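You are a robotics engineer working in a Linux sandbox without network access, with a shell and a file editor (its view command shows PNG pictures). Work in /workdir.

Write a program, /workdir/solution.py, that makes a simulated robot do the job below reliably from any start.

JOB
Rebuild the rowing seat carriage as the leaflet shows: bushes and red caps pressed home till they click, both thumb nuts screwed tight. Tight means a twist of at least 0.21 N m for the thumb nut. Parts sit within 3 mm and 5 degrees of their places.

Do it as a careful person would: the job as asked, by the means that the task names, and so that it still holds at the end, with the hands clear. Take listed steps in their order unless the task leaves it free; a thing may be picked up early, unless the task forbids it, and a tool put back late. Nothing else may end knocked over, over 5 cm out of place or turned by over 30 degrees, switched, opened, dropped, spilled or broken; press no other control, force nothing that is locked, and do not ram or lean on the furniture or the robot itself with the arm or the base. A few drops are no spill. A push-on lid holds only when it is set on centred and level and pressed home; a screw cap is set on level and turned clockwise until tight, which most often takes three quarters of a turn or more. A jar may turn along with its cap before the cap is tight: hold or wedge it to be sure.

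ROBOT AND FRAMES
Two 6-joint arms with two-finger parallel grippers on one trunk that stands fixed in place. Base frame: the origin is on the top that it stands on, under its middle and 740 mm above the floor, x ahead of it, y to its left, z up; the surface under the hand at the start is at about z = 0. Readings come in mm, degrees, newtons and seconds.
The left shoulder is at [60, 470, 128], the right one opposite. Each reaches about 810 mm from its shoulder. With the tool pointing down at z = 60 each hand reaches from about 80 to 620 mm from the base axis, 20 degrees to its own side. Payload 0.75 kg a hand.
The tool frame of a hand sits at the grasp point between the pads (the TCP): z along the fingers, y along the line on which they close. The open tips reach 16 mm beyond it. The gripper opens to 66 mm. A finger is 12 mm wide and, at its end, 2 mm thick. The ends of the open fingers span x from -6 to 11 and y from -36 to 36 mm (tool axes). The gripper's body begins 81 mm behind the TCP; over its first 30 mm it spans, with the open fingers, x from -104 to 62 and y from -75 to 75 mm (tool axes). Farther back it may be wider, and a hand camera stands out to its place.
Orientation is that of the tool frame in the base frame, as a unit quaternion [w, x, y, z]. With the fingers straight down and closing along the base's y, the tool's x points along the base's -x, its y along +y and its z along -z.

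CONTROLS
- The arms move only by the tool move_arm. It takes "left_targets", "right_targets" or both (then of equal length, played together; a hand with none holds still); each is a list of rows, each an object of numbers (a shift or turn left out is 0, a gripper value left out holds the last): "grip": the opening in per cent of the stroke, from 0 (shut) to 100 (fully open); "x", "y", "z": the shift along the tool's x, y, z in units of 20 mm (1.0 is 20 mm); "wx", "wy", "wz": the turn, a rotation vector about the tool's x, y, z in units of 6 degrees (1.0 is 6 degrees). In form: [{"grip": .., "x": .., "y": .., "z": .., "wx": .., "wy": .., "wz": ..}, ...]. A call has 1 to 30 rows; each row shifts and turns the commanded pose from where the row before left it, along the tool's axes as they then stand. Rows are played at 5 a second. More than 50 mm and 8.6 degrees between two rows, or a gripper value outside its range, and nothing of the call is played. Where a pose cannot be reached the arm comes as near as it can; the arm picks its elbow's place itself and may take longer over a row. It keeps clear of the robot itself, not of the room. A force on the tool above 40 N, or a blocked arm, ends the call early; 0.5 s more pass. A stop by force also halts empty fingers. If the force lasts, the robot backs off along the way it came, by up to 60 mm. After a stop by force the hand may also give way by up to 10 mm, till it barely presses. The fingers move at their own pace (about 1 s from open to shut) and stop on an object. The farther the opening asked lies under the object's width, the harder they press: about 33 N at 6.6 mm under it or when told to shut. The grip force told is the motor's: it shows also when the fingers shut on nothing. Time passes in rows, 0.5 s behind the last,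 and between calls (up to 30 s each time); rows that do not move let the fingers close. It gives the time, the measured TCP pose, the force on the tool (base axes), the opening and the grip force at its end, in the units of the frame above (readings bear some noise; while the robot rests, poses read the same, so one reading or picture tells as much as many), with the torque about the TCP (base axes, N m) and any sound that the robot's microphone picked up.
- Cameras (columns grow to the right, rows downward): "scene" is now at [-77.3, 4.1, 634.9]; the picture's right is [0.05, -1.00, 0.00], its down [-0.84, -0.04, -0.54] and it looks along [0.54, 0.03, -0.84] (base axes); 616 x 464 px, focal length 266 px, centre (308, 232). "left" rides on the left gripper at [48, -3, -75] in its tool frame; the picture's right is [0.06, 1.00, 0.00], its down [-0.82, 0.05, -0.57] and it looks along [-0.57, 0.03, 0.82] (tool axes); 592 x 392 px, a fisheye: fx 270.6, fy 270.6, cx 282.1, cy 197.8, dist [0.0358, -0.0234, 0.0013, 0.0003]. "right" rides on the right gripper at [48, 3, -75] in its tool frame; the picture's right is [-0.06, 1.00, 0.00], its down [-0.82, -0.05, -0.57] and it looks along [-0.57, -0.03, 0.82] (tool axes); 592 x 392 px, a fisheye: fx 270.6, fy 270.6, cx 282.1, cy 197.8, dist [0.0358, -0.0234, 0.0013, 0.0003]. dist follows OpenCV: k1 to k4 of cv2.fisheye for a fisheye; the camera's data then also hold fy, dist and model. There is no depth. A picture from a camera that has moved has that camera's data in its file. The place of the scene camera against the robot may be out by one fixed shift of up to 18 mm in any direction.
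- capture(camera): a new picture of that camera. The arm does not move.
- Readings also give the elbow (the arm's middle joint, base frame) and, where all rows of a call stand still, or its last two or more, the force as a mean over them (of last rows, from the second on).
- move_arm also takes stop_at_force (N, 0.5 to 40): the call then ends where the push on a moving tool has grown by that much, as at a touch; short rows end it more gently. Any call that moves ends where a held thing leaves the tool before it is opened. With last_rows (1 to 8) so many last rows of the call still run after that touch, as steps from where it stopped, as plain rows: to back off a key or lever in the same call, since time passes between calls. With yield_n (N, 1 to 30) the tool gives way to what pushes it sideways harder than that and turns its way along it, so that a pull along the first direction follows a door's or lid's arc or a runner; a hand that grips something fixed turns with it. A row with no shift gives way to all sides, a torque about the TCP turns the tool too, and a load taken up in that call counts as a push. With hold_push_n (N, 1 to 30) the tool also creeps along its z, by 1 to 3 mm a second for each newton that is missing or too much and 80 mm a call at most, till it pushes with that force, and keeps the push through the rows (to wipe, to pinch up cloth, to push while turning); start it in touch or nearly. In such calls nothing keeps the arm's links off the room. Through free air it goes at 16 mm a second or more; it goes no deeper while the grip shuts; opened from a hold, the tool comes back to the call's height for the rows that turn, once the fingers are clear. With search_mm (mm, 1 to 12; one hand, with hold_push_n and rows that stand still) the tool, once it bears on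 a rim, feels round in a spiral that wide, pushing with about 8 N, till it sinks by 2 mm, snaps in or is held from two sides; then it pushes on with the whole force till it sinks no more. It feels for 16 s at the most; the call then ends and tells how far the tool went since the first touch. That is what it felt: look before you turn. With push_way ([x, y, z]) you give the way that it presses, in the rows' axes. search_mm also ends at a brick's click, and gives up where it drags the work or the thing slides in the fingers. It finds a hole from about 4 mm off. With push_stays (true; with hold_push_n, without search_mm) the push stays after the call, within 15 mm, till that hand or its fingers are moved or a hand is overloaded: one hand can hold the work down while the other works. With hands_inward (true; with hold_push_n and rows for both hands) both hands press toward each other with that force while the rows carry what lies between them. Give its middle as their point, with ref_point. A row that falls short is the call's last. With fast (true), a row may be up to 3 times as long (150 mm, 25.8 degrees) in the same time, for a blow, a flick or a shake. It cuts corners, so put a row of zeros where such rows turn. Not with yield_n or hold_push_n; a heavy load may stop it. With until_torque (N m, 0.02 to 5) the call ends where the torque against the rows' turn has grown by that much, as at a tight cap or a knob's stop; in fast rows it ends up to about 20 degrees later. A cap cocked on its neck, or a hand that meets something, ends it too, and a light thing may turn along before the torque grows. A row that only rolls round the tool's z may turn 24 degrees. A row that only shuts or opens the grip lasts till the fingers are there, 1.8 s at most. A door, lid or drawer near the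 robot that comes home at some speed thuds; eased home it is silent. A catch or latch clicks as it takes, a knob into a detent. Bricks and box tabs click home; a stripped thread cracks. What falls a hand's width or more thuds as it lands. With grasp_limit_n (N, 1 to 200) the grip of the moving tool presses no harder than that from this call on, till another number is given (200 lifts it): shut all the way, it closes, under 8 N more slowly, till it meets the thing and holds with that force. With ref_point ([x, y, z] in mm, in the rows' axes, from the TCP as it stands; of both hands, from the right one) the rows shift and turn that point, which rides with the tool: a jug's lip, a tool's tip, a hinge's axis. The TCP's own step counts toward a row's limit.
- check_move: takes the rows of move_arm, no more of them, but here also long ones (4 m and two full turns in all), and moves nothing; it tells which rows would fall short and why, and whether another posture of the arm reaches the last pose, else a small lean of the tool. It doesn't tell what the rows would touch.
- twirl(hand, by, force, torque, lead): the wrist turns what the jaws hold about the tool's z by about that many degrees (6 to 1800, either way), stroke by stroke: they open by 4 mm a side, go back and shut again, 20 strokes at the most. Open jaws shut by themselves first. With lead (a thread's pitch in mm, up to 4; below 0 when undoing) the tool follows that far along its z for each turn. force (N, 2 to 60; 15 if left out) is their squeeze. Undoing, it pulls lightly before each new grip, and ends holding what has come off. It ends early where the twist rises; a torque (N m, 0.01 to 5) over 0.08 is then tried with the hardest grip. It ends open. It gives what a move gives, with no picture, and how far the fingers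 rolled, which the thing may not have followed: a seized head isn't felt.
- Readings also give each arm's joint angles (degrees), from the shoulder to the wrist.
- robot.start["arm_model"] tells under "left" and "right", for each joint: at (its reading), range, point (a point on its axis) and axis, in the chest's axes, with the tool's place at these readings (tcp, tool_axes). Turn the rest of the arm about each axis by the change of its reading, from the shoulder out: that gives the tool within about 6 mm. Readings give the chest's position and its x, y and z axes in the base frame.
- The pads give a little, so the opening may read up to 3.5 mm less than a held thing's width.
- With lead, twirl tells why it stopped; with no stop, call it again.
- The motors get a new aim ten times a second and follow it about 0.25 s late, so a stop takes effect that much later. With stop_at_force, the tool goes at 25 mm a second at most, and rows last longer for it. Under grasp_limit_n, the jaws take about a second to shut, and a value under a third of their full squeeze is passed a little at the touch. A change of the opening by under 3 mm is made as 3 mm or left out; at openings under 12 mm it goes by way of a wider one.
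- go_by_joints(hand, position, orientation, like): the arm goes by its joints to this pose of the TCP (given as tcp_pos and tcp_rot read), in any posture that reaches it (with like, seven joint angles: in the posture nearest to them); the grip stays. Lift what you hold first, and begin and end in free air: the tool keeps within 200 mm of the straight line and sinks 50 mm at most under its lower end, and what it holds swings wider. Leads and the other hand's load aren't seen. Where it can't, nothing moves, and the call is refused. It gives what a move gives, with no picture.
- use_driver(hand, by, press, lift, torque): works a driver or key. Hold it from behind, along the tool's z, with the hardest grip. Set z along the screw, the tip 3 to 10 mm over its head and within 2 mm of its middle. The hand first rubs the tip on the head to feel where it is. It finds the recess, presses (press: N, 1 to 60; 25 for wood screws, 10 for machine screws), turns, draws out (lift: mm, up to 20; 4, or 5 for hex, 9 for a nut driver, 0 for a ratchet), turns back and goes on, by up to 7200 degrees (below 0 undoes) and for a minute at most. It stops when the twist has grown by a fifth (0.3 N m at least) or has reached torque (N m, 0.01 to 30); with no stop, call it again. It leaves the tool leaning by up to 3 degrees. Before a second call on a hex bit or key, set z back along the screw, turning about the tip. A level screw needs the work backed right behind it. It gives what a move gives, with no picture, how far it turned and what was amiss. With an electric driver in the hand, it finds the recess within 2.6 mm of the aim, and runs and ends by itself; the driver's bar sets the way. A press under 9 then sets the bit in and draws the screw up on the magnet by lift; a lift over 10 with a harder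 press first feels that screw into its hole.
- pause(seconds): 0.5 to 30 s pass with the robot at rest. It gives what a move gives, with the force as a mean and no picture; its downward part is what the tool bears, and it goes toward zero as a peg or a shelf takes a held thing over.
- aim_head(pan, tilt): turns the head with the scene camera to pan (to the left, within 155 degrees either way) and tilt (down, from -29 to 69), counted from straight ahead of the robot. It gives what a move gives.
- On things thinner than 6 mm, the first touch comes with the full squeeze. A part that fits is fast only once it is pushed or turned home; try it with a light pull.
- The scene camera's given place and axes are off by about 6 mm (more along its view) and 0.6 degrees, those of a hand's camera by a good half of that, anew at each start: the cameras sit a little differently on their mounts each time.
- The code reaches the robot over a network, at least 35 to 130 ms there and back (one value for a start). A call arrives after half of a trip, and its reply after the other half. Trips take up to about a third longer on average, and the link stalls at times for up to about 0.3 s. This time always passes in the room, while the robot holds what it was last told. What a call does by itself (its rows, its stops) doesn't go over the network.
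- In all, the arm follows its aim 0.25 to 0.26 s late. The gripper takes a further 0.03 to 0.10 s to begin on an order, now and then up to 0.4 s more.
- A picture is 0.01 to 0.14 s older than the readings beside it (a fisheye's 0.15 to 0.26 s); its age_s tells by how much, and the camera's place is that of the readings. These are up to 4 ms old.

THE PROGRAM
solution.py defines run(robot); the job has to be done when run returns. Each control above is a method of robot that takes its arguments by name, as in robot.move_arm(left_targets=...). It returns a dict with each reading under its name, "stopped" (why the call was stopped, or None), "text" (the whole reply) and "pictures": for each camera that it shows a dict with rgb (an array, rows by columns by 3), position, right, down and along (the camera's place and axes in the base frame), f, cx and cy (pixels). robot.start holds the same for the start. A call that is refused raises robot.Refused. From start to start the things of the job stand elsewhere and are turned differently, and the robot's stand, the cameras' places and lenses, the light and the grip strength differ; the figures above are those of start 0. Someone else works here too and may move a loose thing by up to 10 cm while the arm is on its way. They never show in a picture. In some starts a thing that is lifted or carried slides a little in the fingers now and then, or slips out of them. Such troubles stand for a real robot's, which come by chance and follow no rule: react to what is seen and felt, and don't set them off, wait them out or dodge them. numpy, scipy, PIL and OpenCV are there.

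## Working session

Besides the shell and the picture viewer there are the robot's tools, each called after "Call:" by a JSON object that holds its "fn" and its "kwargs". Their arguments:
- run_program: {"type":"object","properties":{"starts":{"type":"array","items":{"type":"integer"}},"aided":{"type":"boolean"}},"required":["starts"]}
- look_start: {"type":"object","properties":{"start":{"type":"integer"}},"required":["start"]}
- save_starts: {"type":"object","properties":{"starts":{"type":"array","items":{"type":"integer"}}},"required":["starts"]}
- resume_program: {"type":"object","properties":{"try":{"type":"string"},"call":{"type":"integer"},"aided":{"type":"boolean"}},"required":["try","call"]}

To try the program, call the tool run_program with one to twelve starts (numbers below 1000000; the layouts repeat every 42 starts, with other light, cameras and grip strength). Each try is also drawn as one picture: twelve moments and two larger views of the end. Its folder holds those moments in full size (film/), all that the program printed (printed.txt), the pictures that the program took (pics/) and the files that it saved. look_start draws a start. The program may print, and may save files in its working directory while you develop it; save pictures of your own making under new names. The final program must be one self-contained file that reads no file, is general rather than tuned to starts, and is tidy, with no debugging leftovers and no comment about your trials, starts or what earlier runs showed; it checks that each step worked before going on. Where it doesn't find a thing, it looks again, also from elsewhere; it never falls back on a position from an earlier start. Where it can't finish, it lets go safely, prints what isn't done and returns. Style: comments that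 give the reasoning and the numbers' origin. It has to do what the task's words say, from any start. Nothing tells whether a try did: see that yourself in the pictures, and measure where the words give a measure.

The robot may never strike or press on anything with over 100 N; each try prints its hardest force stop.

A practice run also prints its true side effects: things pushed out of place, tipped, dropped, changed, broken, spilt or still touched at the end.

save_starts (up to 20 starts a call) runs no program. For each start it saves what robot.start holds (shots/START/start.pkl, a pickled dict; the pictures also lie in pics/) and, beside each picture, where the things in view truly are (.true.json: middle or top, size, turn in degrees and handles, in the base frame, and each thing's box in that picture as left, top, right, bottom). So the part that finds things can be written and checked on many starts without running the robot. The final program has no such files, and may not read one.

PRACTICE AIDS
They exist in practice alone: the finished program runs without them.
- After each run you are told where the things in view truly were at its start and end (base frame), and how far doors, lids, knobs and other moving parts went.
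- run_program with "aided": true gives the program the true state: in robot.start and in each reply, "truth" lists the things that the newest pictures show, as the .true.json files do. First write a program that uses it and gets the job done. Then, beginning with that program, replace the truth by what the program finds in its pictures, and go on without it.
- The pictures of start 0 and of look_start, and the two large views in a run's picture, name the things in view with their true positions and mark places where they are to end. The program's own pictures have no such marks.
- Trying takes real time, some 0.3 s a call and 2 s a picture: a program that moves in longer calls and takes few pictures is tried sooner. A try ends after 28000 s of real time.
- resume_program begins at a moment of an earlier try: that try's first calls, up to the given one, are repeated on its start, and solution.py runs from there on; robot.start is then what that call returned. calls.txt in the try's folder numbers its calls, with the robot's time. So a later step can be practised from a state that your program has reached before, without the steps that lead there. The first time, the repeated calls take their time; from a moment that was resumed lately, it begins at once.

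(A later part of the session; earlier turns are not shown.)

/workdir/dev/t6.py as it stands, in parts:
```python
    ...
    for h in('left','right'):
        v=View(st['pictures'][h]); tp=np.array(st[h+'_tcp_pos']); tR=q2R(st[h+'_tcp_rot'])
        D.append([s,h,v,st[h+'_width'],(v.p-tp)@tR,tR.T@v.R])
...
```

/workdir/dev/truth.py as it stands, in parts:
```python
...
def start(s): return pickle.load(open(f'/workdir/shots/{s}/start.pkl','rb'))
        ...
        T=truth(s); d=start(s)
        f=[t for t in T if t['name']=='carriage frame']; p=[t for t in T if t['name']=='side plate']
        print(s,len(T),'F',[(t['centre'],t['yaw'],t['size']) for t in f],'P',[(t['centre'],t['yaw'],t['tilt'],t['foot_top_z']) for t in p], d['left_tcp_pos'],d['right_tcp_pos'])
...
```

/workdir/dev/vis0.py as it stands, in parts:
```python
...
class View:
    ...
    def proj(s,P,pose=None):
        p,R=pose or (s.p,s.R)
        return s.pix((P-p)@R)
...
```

View /workdir/tmp/a.png

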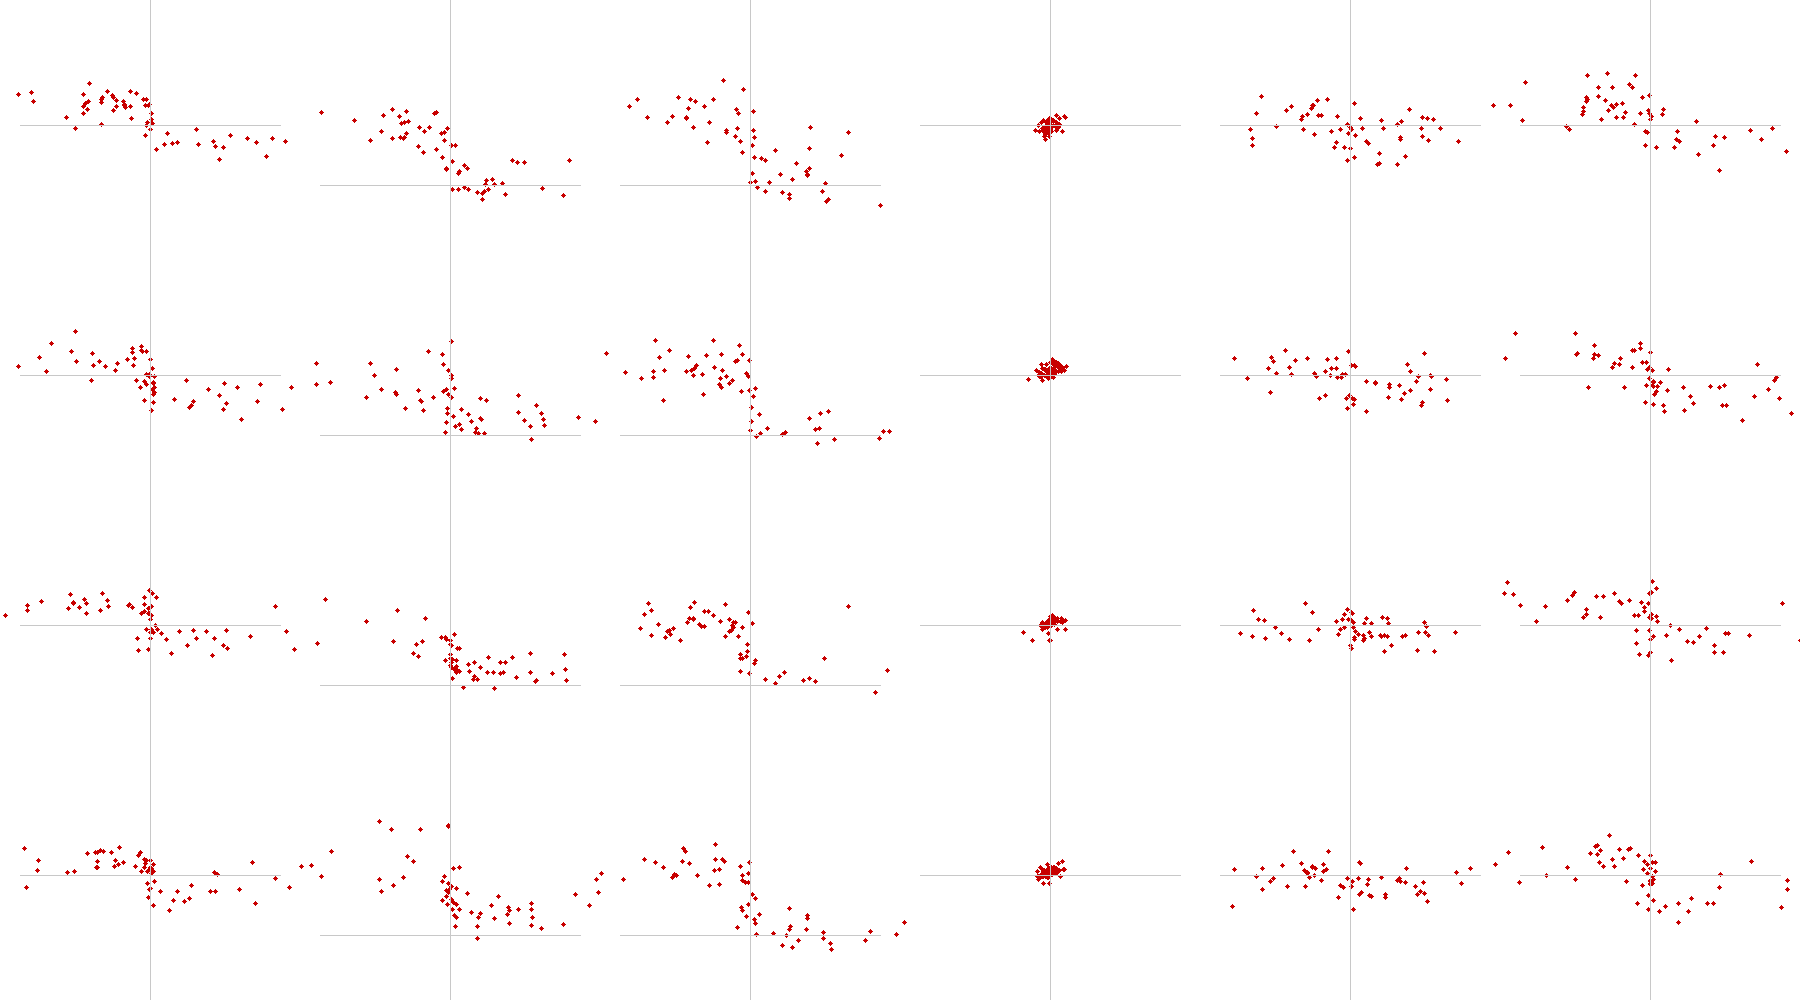

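```bash
cd /workdir
cat > dev/t9.py <<'E'
import sys,pickle; sys.path.insert(0,'dev')
from vis0 import *; from truth import *; from mont import mont
np.set_printoptions(precision=2,suppress=True,linewidth=200)
im=np.full((900,1800,3),255,np.uint8)
col={'seat roller':(200,200,0),'guide roller':(255,0,0),'spacer sleeve':(0,0,0),'bronze bush':(0,140,220),'thumb nut':(120,0,120),'push cap':(0,0,255),'spacer ring':(0,140,0),'side plate':(255,0,255),'table':(170,170,170),'tray':(30,60,110)}
T0=[]
for s in range(42):
    st=start(s)
    for cam in('scene','left','right'):
        v=View(st['pictures'][cam]); lg=np.log(v.im+8); a=lg[...,0]-lg[...,1]; b=lg[...,1]-lg[...,2]; l=lg.mean(2)
        w=(a+b>.2)&(a+b<.9)&(v.lum>70)&(a>-.05)&(a<.35); a0,b0,l0=np.median(a[w]),np.median(b[w]),np.median(l[w]); T0.append((a0,b0,np.exp(l0)))
        a=a-a0;b=b-b0; w=((abs(a)<.06)&(abs(b)<.1)&(l>l0-.9)).astype(np.float32); sg=12 if cam=='scene' else 20
        l=l-(cv2.GaussianBlur(l*w,(0,0),sg)+l0*.01)/(cv2.GaussianBlur(w,(0,0),sg)+.01)
        def put(n,ys,xs):
            for y,x in zip(ys,xs):
                c=col[n]
                cv2.circle(im,(int(350+a[y,x]*330),int(400-b[y,x]*330)),1,c,-1)
                cv2.circle(im,(int(1300+(a[y,x]+b[y,x])*260),int(300-l[y,x]*260)),1,c,-1)
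        for t in json.load(open(f'shots/{s}/pics/000_{cam}.true.json'))['things']:
            if t['name'] not in col or cam=='scene' and t['name']=='spacer ring': continue
            x0,y0,x1,y1=t['box']
            if cam!='scene' and (y1>140 or y0<2 or x0<70 or x1>500): continue
            m=np.zeros(a.shape,bool); m[max(y0,0):y1,max(x0,0):x1]=True; ys,xs=np.nonzero(m&(w==0))
            if len(ys)<20: continue
            d=np.hypot(ys-(y0+y1)/2,xs-(x0+x1)/2); k=np.nonzero(d<.3*min(x1-x0,y1-y0))[0]
            if len(k): k=np.random.choice(k,6); put(t['name'],ys[k],xs[k])
        if cam=='scene':
            P=np.c_[np.random.uniform(50,500,40),np.random.uniform(60,300,40),np.zeros(40)]; u=v.proj(P).astype(int); u=u[v.lum[u[:,1],u[:,0]]>50]; put('table',u[:,1],u[:,0])
T0=np.array(T0); print(T0.min(0),T0.mean(0),T0.max(0))
for k in np.arange(-2,2.1,.5):
    cv2.putText(im,str(k),(int(350+k*330),890),0,.4,(0,0,0)); cv2.putText(im,str(k),(0,int(400-k*330)),0,.4,(0,0,0)); cv2.putText(im,str(k),(int(1300+k*260),890),0,.4,(0,0,0)); cv2.putText(im,str(k),(1770,int(300-k*260)),0,.4,(0,0,0))
cv2.imwrite('tmp/a.png',im)
E
python3 dev/t9.py
```

```text
Traceback (most recent call last):
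  File "/workdir/dev/t9.py", line 21, in <module>
    x0,y0,x1,y1=t['box']
                ~^^^^^^^
KeyError: 'box'
```

View /workdir/tmp/a.png

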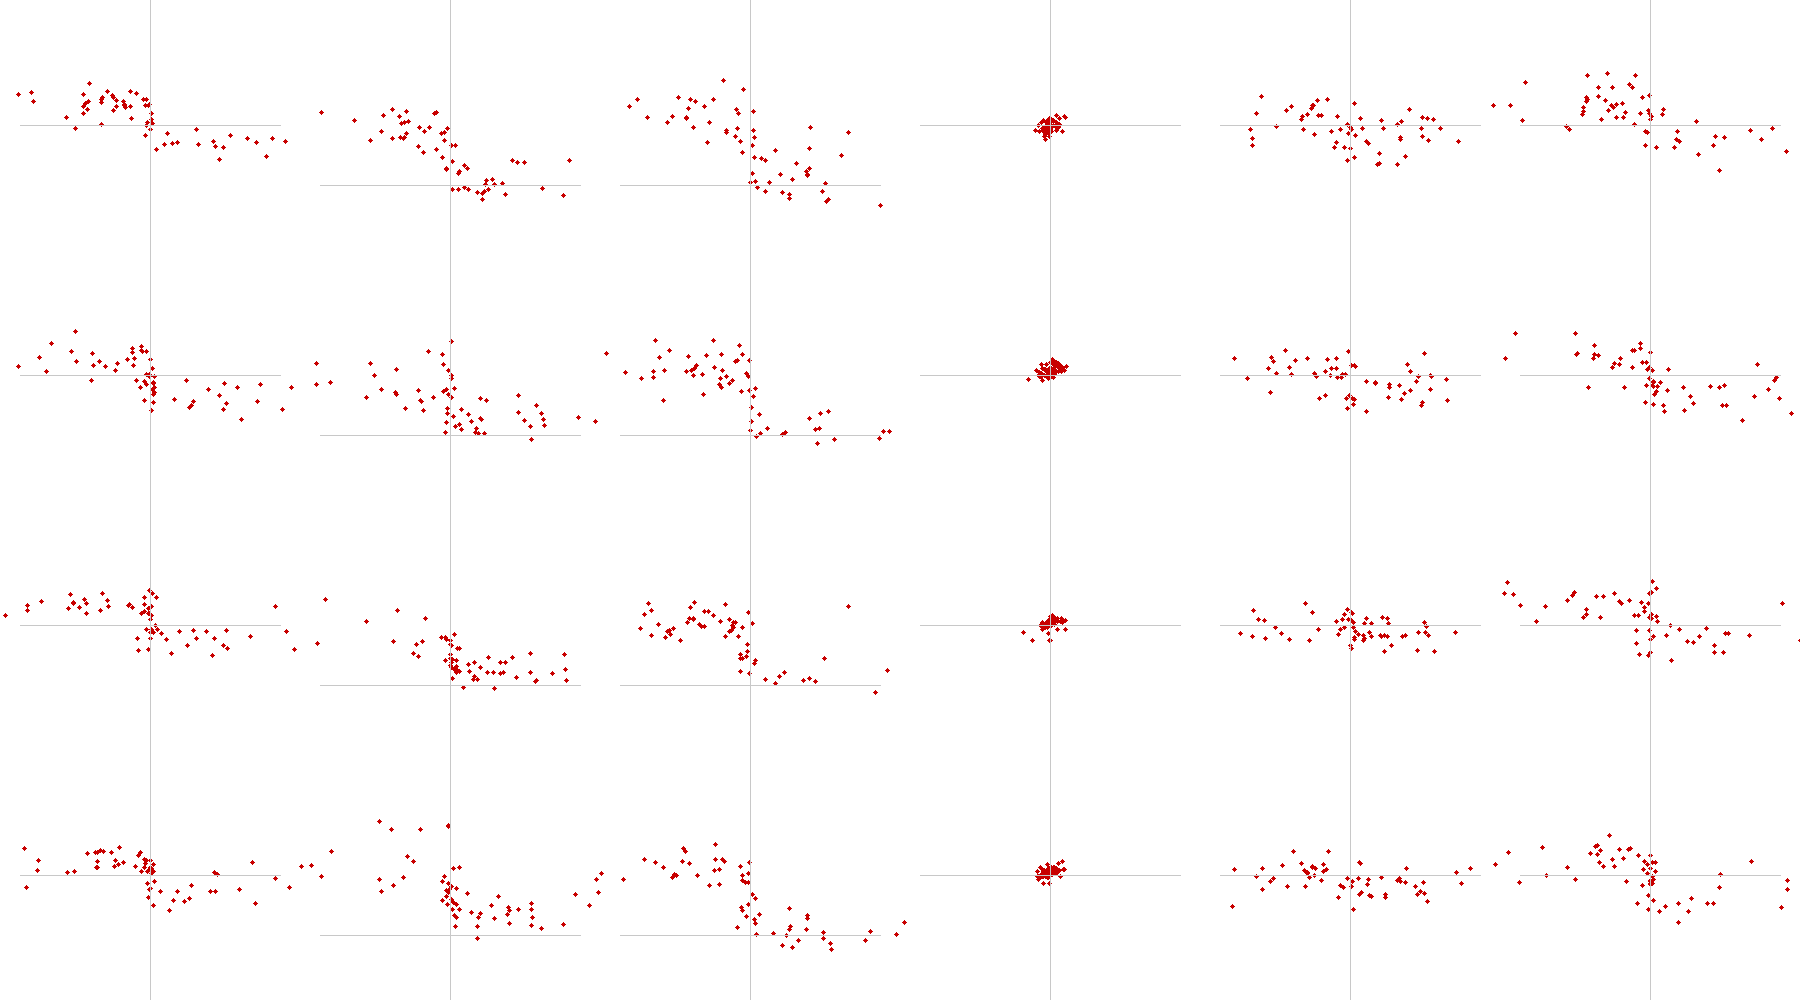

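```bash
cd /workdir; sed -i "s/if t\['name'\] not in col or/if 'box' not in t or t['name'] not in col or/" dev/t9.py; python3 dev/t9.py && python3 -c "
import cv2; cv2.imwrite('tmp/b.png',cv2.resize(cv2.imread('tmp/a.png'),None,fx=.8,fy=.8,interpolation=cv2.INTER_AREA))"
```

```text
[ 0.03  0.15 99.23] [  0.12   0.24 135.14] [  0.24   0.33 167.28]
```

View /workdir/tmp/b.png

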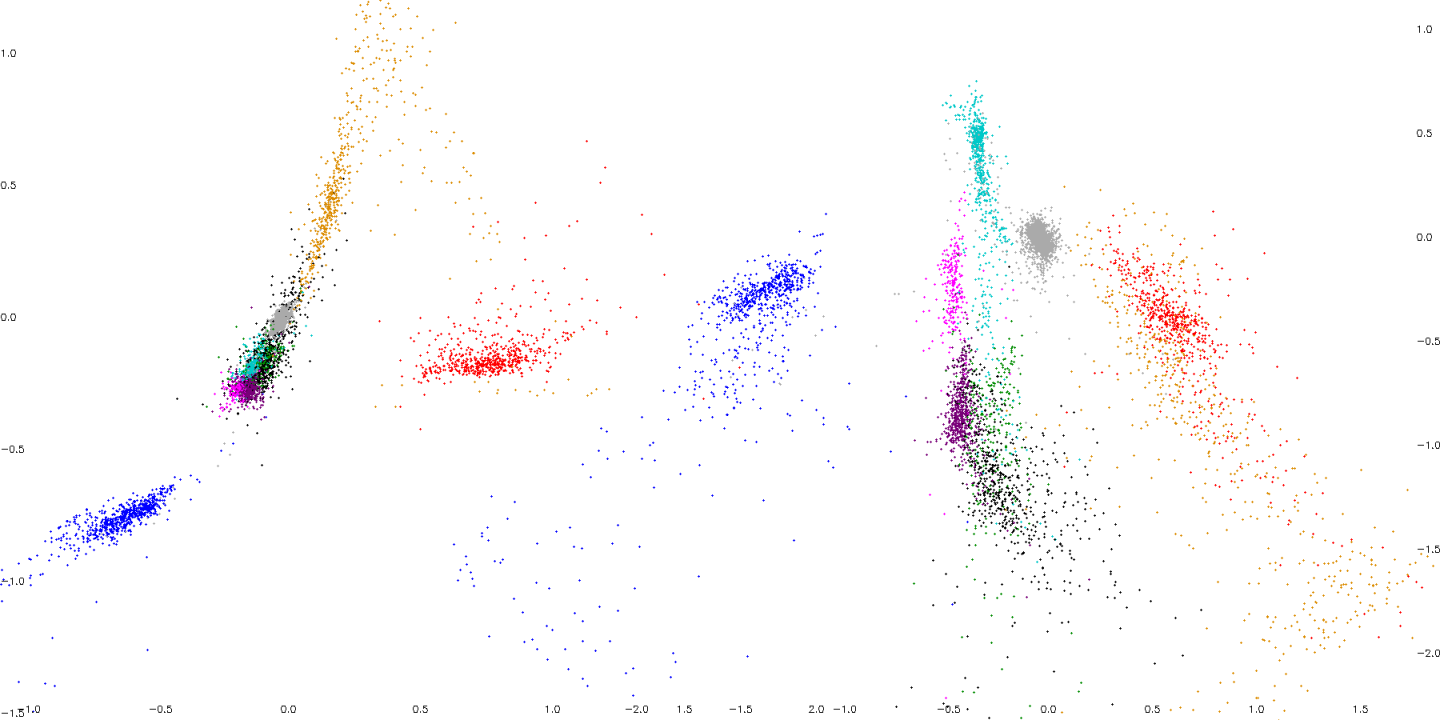

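```bash
cd /workdir; ls; wc -l dev/*.py; cat dev/kin.py dev/vis0.py dev/log.py dev/truth.py dev/mont.py
```

```text
dev
pics
runs
shots
solution.py
start0
tmp
   17 dev/head0.py
   43 dev/kin.py
   15 dev/log.py
   14 dev/mont.py
   15 dev/t1.py
   29 dev/t2.py
   31 dev/t3.py
   14 dev/t4.py
   14 dev/t5.py
   31 dev/t6.py
   64 dev/t7.py
   18 dev/t8.py
   32 dev/t9.py
   15 dev/truth.py
   78 dev/vis0.py
  430 total
import numpy as np
from scipy.spatial.transform import Rotation as Rot
def q2R(q): return Rot.from_quat([q[1],q[2],q[3],q[0]]).as_matrix()
DOWN=np.diag([-1.,1,-1])
def Rx(a): return Rot.from_euler('x',a,degrees=True).as_matrix()
def Rz(a): return Rot.from_euler('z',a,degrees=True).as_matrix()
def Ry(a): return Rot.from_euler('y',a,degrees=True).as_matrix()
def rv(R): return np.degrees(Rot.from_matrix(R).as_rotvec())
def Rv(v): return Rot.from_rotvec(np.radians(v)).as_matrix()
J6=[0,1,3,4,5,6]
class Kin:
    def __init__(s,start,h):
        m=start['arm_model'][h]; c=np.array(start['chest position']); A=np.array(start['chest axes']).T
        A=np.eye(3); c=np.array([0,0,128.])
        s.at=np.array(m['at'])[J6]; s.pt=np.array(m['point'])[J6]@A.T+c; s.ax=np.array(m['axis'])[J6]@A.T
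        s.ax/=np.linalg.norm(s.ax,axis=1)[:,None]
        s.p=A@np.array(m['tcp'])+c; s.R=Rot.from_matrix(A@np.array(m['tool_axes']).T).as_matrix()
    def fk(s,q):
        R=np.eye(3);t=np.zeros(3);P=[];A=[]
        for i in range(6):
            P.append(R@s.pt[i]+t);A.append(R@s.ax[i])
            Ri=Rv(s.ax[i]*(q[i]-s.at[i])); t=t+R@(s.pt[i]-Ri@s.pt[i]); R=R@Ri
        p=R@s.p+t
        J=np.array([np.r_[np.cross(a,p-o)*np.pi/180,a] for a,o in zip(A,P)]).T
        return p,R@s.R,J
    def ik(s,p,R,q):
        q=np.array(q,float)
        for _ in range(30):
            pp,RR,J=s.fk(q); e=np.r_[p-pp,rv(R@RR.T)]
            d=np.linalg.solve(J,e); q+=d/max(1,np.abs(d).max()/20)
            if np.abs(d).max()<1e-4: break
        return q
def rows(p0,R0,p1,R1,step=40,ang=8,grip=None):
    r_=Rot.from_matrix(R0.T@R1).as_rotvec()
    n=int(max(1,np.ceil(np.linalg.norm(p1-p0)/step),np.ceil(np.degrees(np.linalg.norm(r_))/ang)))
    out=[];R=R0
    for i in range(n):
        d=R.T@(p1-p0)/n/20; w=np.degrees(r_)/n/6
        r=dict(x=d[0],y=d[1],z=d[2],wx=w[0],wy=w[1],wz=w[2])
        r={k:float(v) for k,v in r.items()}
        if grip is not None: r['grip']=grip
        out.append(r); R=R@Rot.from_rotvec(r_/n).as_matrix()
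    return out
import numpy as np, cv2
from kin import *
class View:
    def __init__(s,pic):
        s.rgb=pic['rgb']; s.p=np.array(pic['position'],float)
        s.R=Rot.from_matrix(np.array([pic['right'],pic['down'],pic['along']]).T).as_matrix()
        s.f=np.array([pic['f'],pic.get('fy',pic['f'])]); s.c=np.array([pic['cx'],pic['cy']]); s.k=pic.get('dist')
        s.im=s.rgb.astype(np.float32); r,g,b=cv2.split(s.im)
        s.lum=(r+g+b)/3; s.warm=(r-b)/(r+b+10)
    def pix(s,X):
        if s.k is None: return X[...,:2]/np.maximum(X[...,2:],1e-6)*s.f+s.c-.5
        r=np.hypot(X[...,0],X[...,1])+1e-9; t=np.arctan2(r,X[...,2]); t2=t*t; k=s.k
        d=t*(1+t2*(k[0]+t2*(k[1]+t2*(k[2]+t2*k[3]))))
        return X[...,:2]*(d/r)[...,None]*s.f+s.c-.5
    def proj(s,P,pose=None):
        p,R=pose or (s.p,s.R)
        return s.pix((P-p)@R)
    def dirs(s,uv):
        m=(np.asarray(uv,float)+.5-s.c)/s.f
        if s.k is None:
            d=np.concatenate([m,np.ones_like(m[...,:1])],-1); return d/np.linalg.norm(d,axis=-1,keepdims=True)
        d=np.linalg.norm(m,axis=-1)+1e-9; t=d.copy(); k=s.k
        for _ in range(8):
            t2=t*t; t=d/(1+t2*(k[0]+t2*(k[1]+t2*(k[2]+t2*k[3]))))
        return np.concatenate([m*(np.sin(t)/d)[...,None],np.cos(t)[...,None]],-1)
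def samp(im,uv,fill=0):
    sh=uv.shape[:-1]; m=uv.reshape(sh[0],-1,2).astype(np.float32)
    return cv2.remap(im,m,None,cv2.INTER_LINEAR,borderMode=cv2.BORDER_CONSTANT,borderValue=fill).reshape(sh+im.shape[2:])
def rect(a,b,z,step=4):
    P=[];N=[]
    for sx in(-1,1):
        for y in np.linspace(-b+3,b-3,int(2*b/step)): P.append([sx*a,y,z]);N.append([sx,0,0])
        for x in np.linspace(-a+3,a-3,int(2*a/step)): P.append([x,sx*b,z]);N.append([0,sx,0])
    P=np.array(P,float);N=np.array(N,float)
    return P,N,np.cross([0,0,1],N)
def fit_rect(v,c,a=59.5,b=95.5,z=28):
    P,N,T=rect(a,b,z); P=P+c
    dark=cv2.dilate((cv2.blur(v.lum,(5,5))<52).astype(np.uint8),np.ones((7,7)))
    ok=(1-dark).astype(np.float32)
    w=cv2.GaussianBlur(np.clip(v.warm,0.05,.35),(0,0),2)
    best=(-1,)
    for rz in(-4,0,4):
      for rx in np.arange(-8,8.1,1):
        for ry in np.arange(-8,8.1,1):
            pose=(v.p,v.R@Rv([rx,ry,rz])); o=v.proj(P[::3]+6*N[::3],pose); i=v.proj(P[::3]-6*N[::3],pose)
            sc=((samp(w,o)-samp(w,i))*samp(ok,o)*samp(ok,i)).sum()
            if sc>best[0]: best=(sc,pose)
    pose=best[1]
    for rng in(10,6,3,2,2):
        u=v.proj(P,pose); t=v.proj(P+T*.5,pose)-u; n=np.c_[t[:,1],-t[:,0]]; n/=np.linalg.norm(n,axis=1)[:,None]
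        n*=np.sign(((v.proj(P+N*.5,pose)-u)*n).sum(1))[:,None]
        ss=np.arange(-rng-3,rng+3.01,.5); U=u[:,None]+ss[None,:,None]*n[:,None]
        C=samp(v.im,U); good=samp(ok,U).min(1)>.9
        ins=C[:,:3].mean(1); k=np.median(ins[good,0]/ins[good,2]) if rng<10 else 1
        F=C[...,0]-k*C[...,2]
        G=np.zeros_like(F); G[:,3:-3]=F[:,6:]+F[:,5:-1]+F[:,4:-2]-F[:,:-6]-F[:,1:-5]-F[:,2:-4]
        j=G[:,5:-5].argmax(1)+5; I=np.arange(len(P)); g0,g1,g2=G[I,j-1],G[I,j],G[I,j+1]
        off=ss[j]+.5*np.clip(.5*(g0-g2)/np.minimum(g0-2*g1+g2,-1e-6),-.5,.5); good&=g1>40
        tgt=u+off[:,None]*n
        for it in range(5):
            f=lambda x:((v.proj(P,(pose[0]+x[:3],Rv(x[3:])@pose[1]))-tgt)*n).sum(1)[good]
            r=f(np.zeros(6)); J=np.array([(f(np.eye(6)[i]*.01)-r)/.01 for i in range(6)]).T
            W=1/(1+(r/(rng*.2))**2); H=J.T@(J*W[:,None]); x=-np.linalg.solve(H+1e-3*np.eye(6),J.T@(W*r))
            pose=(pose[0]+x[:3],Rv(x[3:])@pose[1])
    return pose,np.median(abs(r)),good.sum(),tgt[good],H
def circ(c,r,n=40):
    a=np.linspace(0,2*np.pi,n); return np.array(c,float)+np.c_[r*np.cos(a),r*np.sin(a),0*a]
def overlay(v,curves,box,S=6,gam=.7,pts=None):
    x0,y0,x1,y1=map(int,box); x0=max(x0,0);y0=max(y0,0)
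    im=(255*(v.rgb[y0:y1,x0:x1,::-1]/255.)**gam).astype(np.uint8); im=cv2.resize(im,None,fx=S,fy=S,interpolation=cv2.INTER_CUBIC)
    for c in curves:
        u=c if c.shape[-1]==2 else v.proj(c)
        cv2.polylines(im,[(((u-[x0,y0]+.5)*S-.5)*16).astype(np.int32)],False,(0,255,0),1,cv2.LINE_AA,4)
    if pts is not None:
        for u in pts: cv2.circle(im,tuple((((u-[x0,y0]+.5)*S-.5)*16).astype(int)),24,(0,0,255),-1,cv2.LINE_AA,4)
    return im[::-1,::-1].copy()
def line(a,b,n=20): return np.linspace(np.array(a,float),np.array(b,float),n)
def box(a,b,z): return np.vstack([line([a,b,z],[a,-b,z]),line([a,-b,z],[-a,-b,z]),line([-a,-b,z],[-a,b,z]),line([-a,b,z],[a,b,z])])
import pickle,time
class Log:
    """Records every call and reply of a practice run."""
    def __init__(s,robot):
        s.r=robot; s.start=robot.start; s.Refused=robot.Refused; s.f=open('log.pkl','wb'); pickle.dump(('start',{},robot.start),s.f)
    def __getattr__(s,n):
        f=getattr(s.r,n)
        def g(**k):
            r=f(**k); pickle.dump((n,k,r),s.f); s.f.flush(); return r
        return g
def read(path):
    out=[];f=open(path,'rb')
    while True:
        try: out.append(pickle.load(f))
        except (EOFError,pickle.UnpicklingError): return out
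import json,pickle,numpy as np
def truth(s):
    out=[]
    for c in ['scene','left','right']:
        for t in json.load(open(f'/workdir/shots/{s}/pics/000_{c}.true.json'))['things']:
            if not any(o['name']==t['name'] and o.get('centre')==t.get('centre') for o in out): out.append(t)
    return out
def start(s): return pickle.load(open(f'/workdir/shots/{s}/start.pkl','rb'))
if __name__=='__main__':
    import collections
    for s in range(44):
        T=truth(s); d=start(s)
        f=[t for t in T if t['name']=='carriage frame']; p=[t for t in T if t['name']=='side plate']
        print(s,len(T),'F',[(t['centre'],t['yaw'],t['size']) for t in f],'P',[(t['centre'],t['yaw'],t['tilt'],t['foot_top_z']) for t in p], d['left_tcp_pos'],d['right_tcp_pos'])
    print(collections.Counter((t['name'],tuple(t['size']),t['tilt'],tuple(t['foot_top_z'])) for s in range(44) for t in truth(s) if t['name']!='side plate'))
import cv2,sys,numpy as np
def mont(ims,cols,out,scale=1):
    ims=[cv2.resize(i,None,fx=scale,fy=scale,interpolation=cv2.INTER_CUBIC) if scale!=1 else i for i in ims]
    h=max(i.shape[0] for i in ims);w=max(i.shape[1] for i in ims)
    rows=(len(ims)+cols-1)//cols
    M=np.zeros((rows*h,cols*w,3),np.uint8)
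    for k,i in enumerate(ims): M[k//cols*h:k//cols*h+i.shape[0],k%cols*w:k%cols*w+i.shape[1]]=i
    cv2.imwrite(out,M)
if __name__=='__main__':
    out,cols,scale=sys.argv[1],int(sys.argv[2]),float(sys.argv[3])
    ims=[]
    for f in sys.argv[4:]:
        i=cv2.imread(f); cv2.putText(i,f.split('/')[-1][:-4],(3,14),0,.45,(0,255,255),1); ims.append(i)
    mont(ims,cols,out,scale)
```

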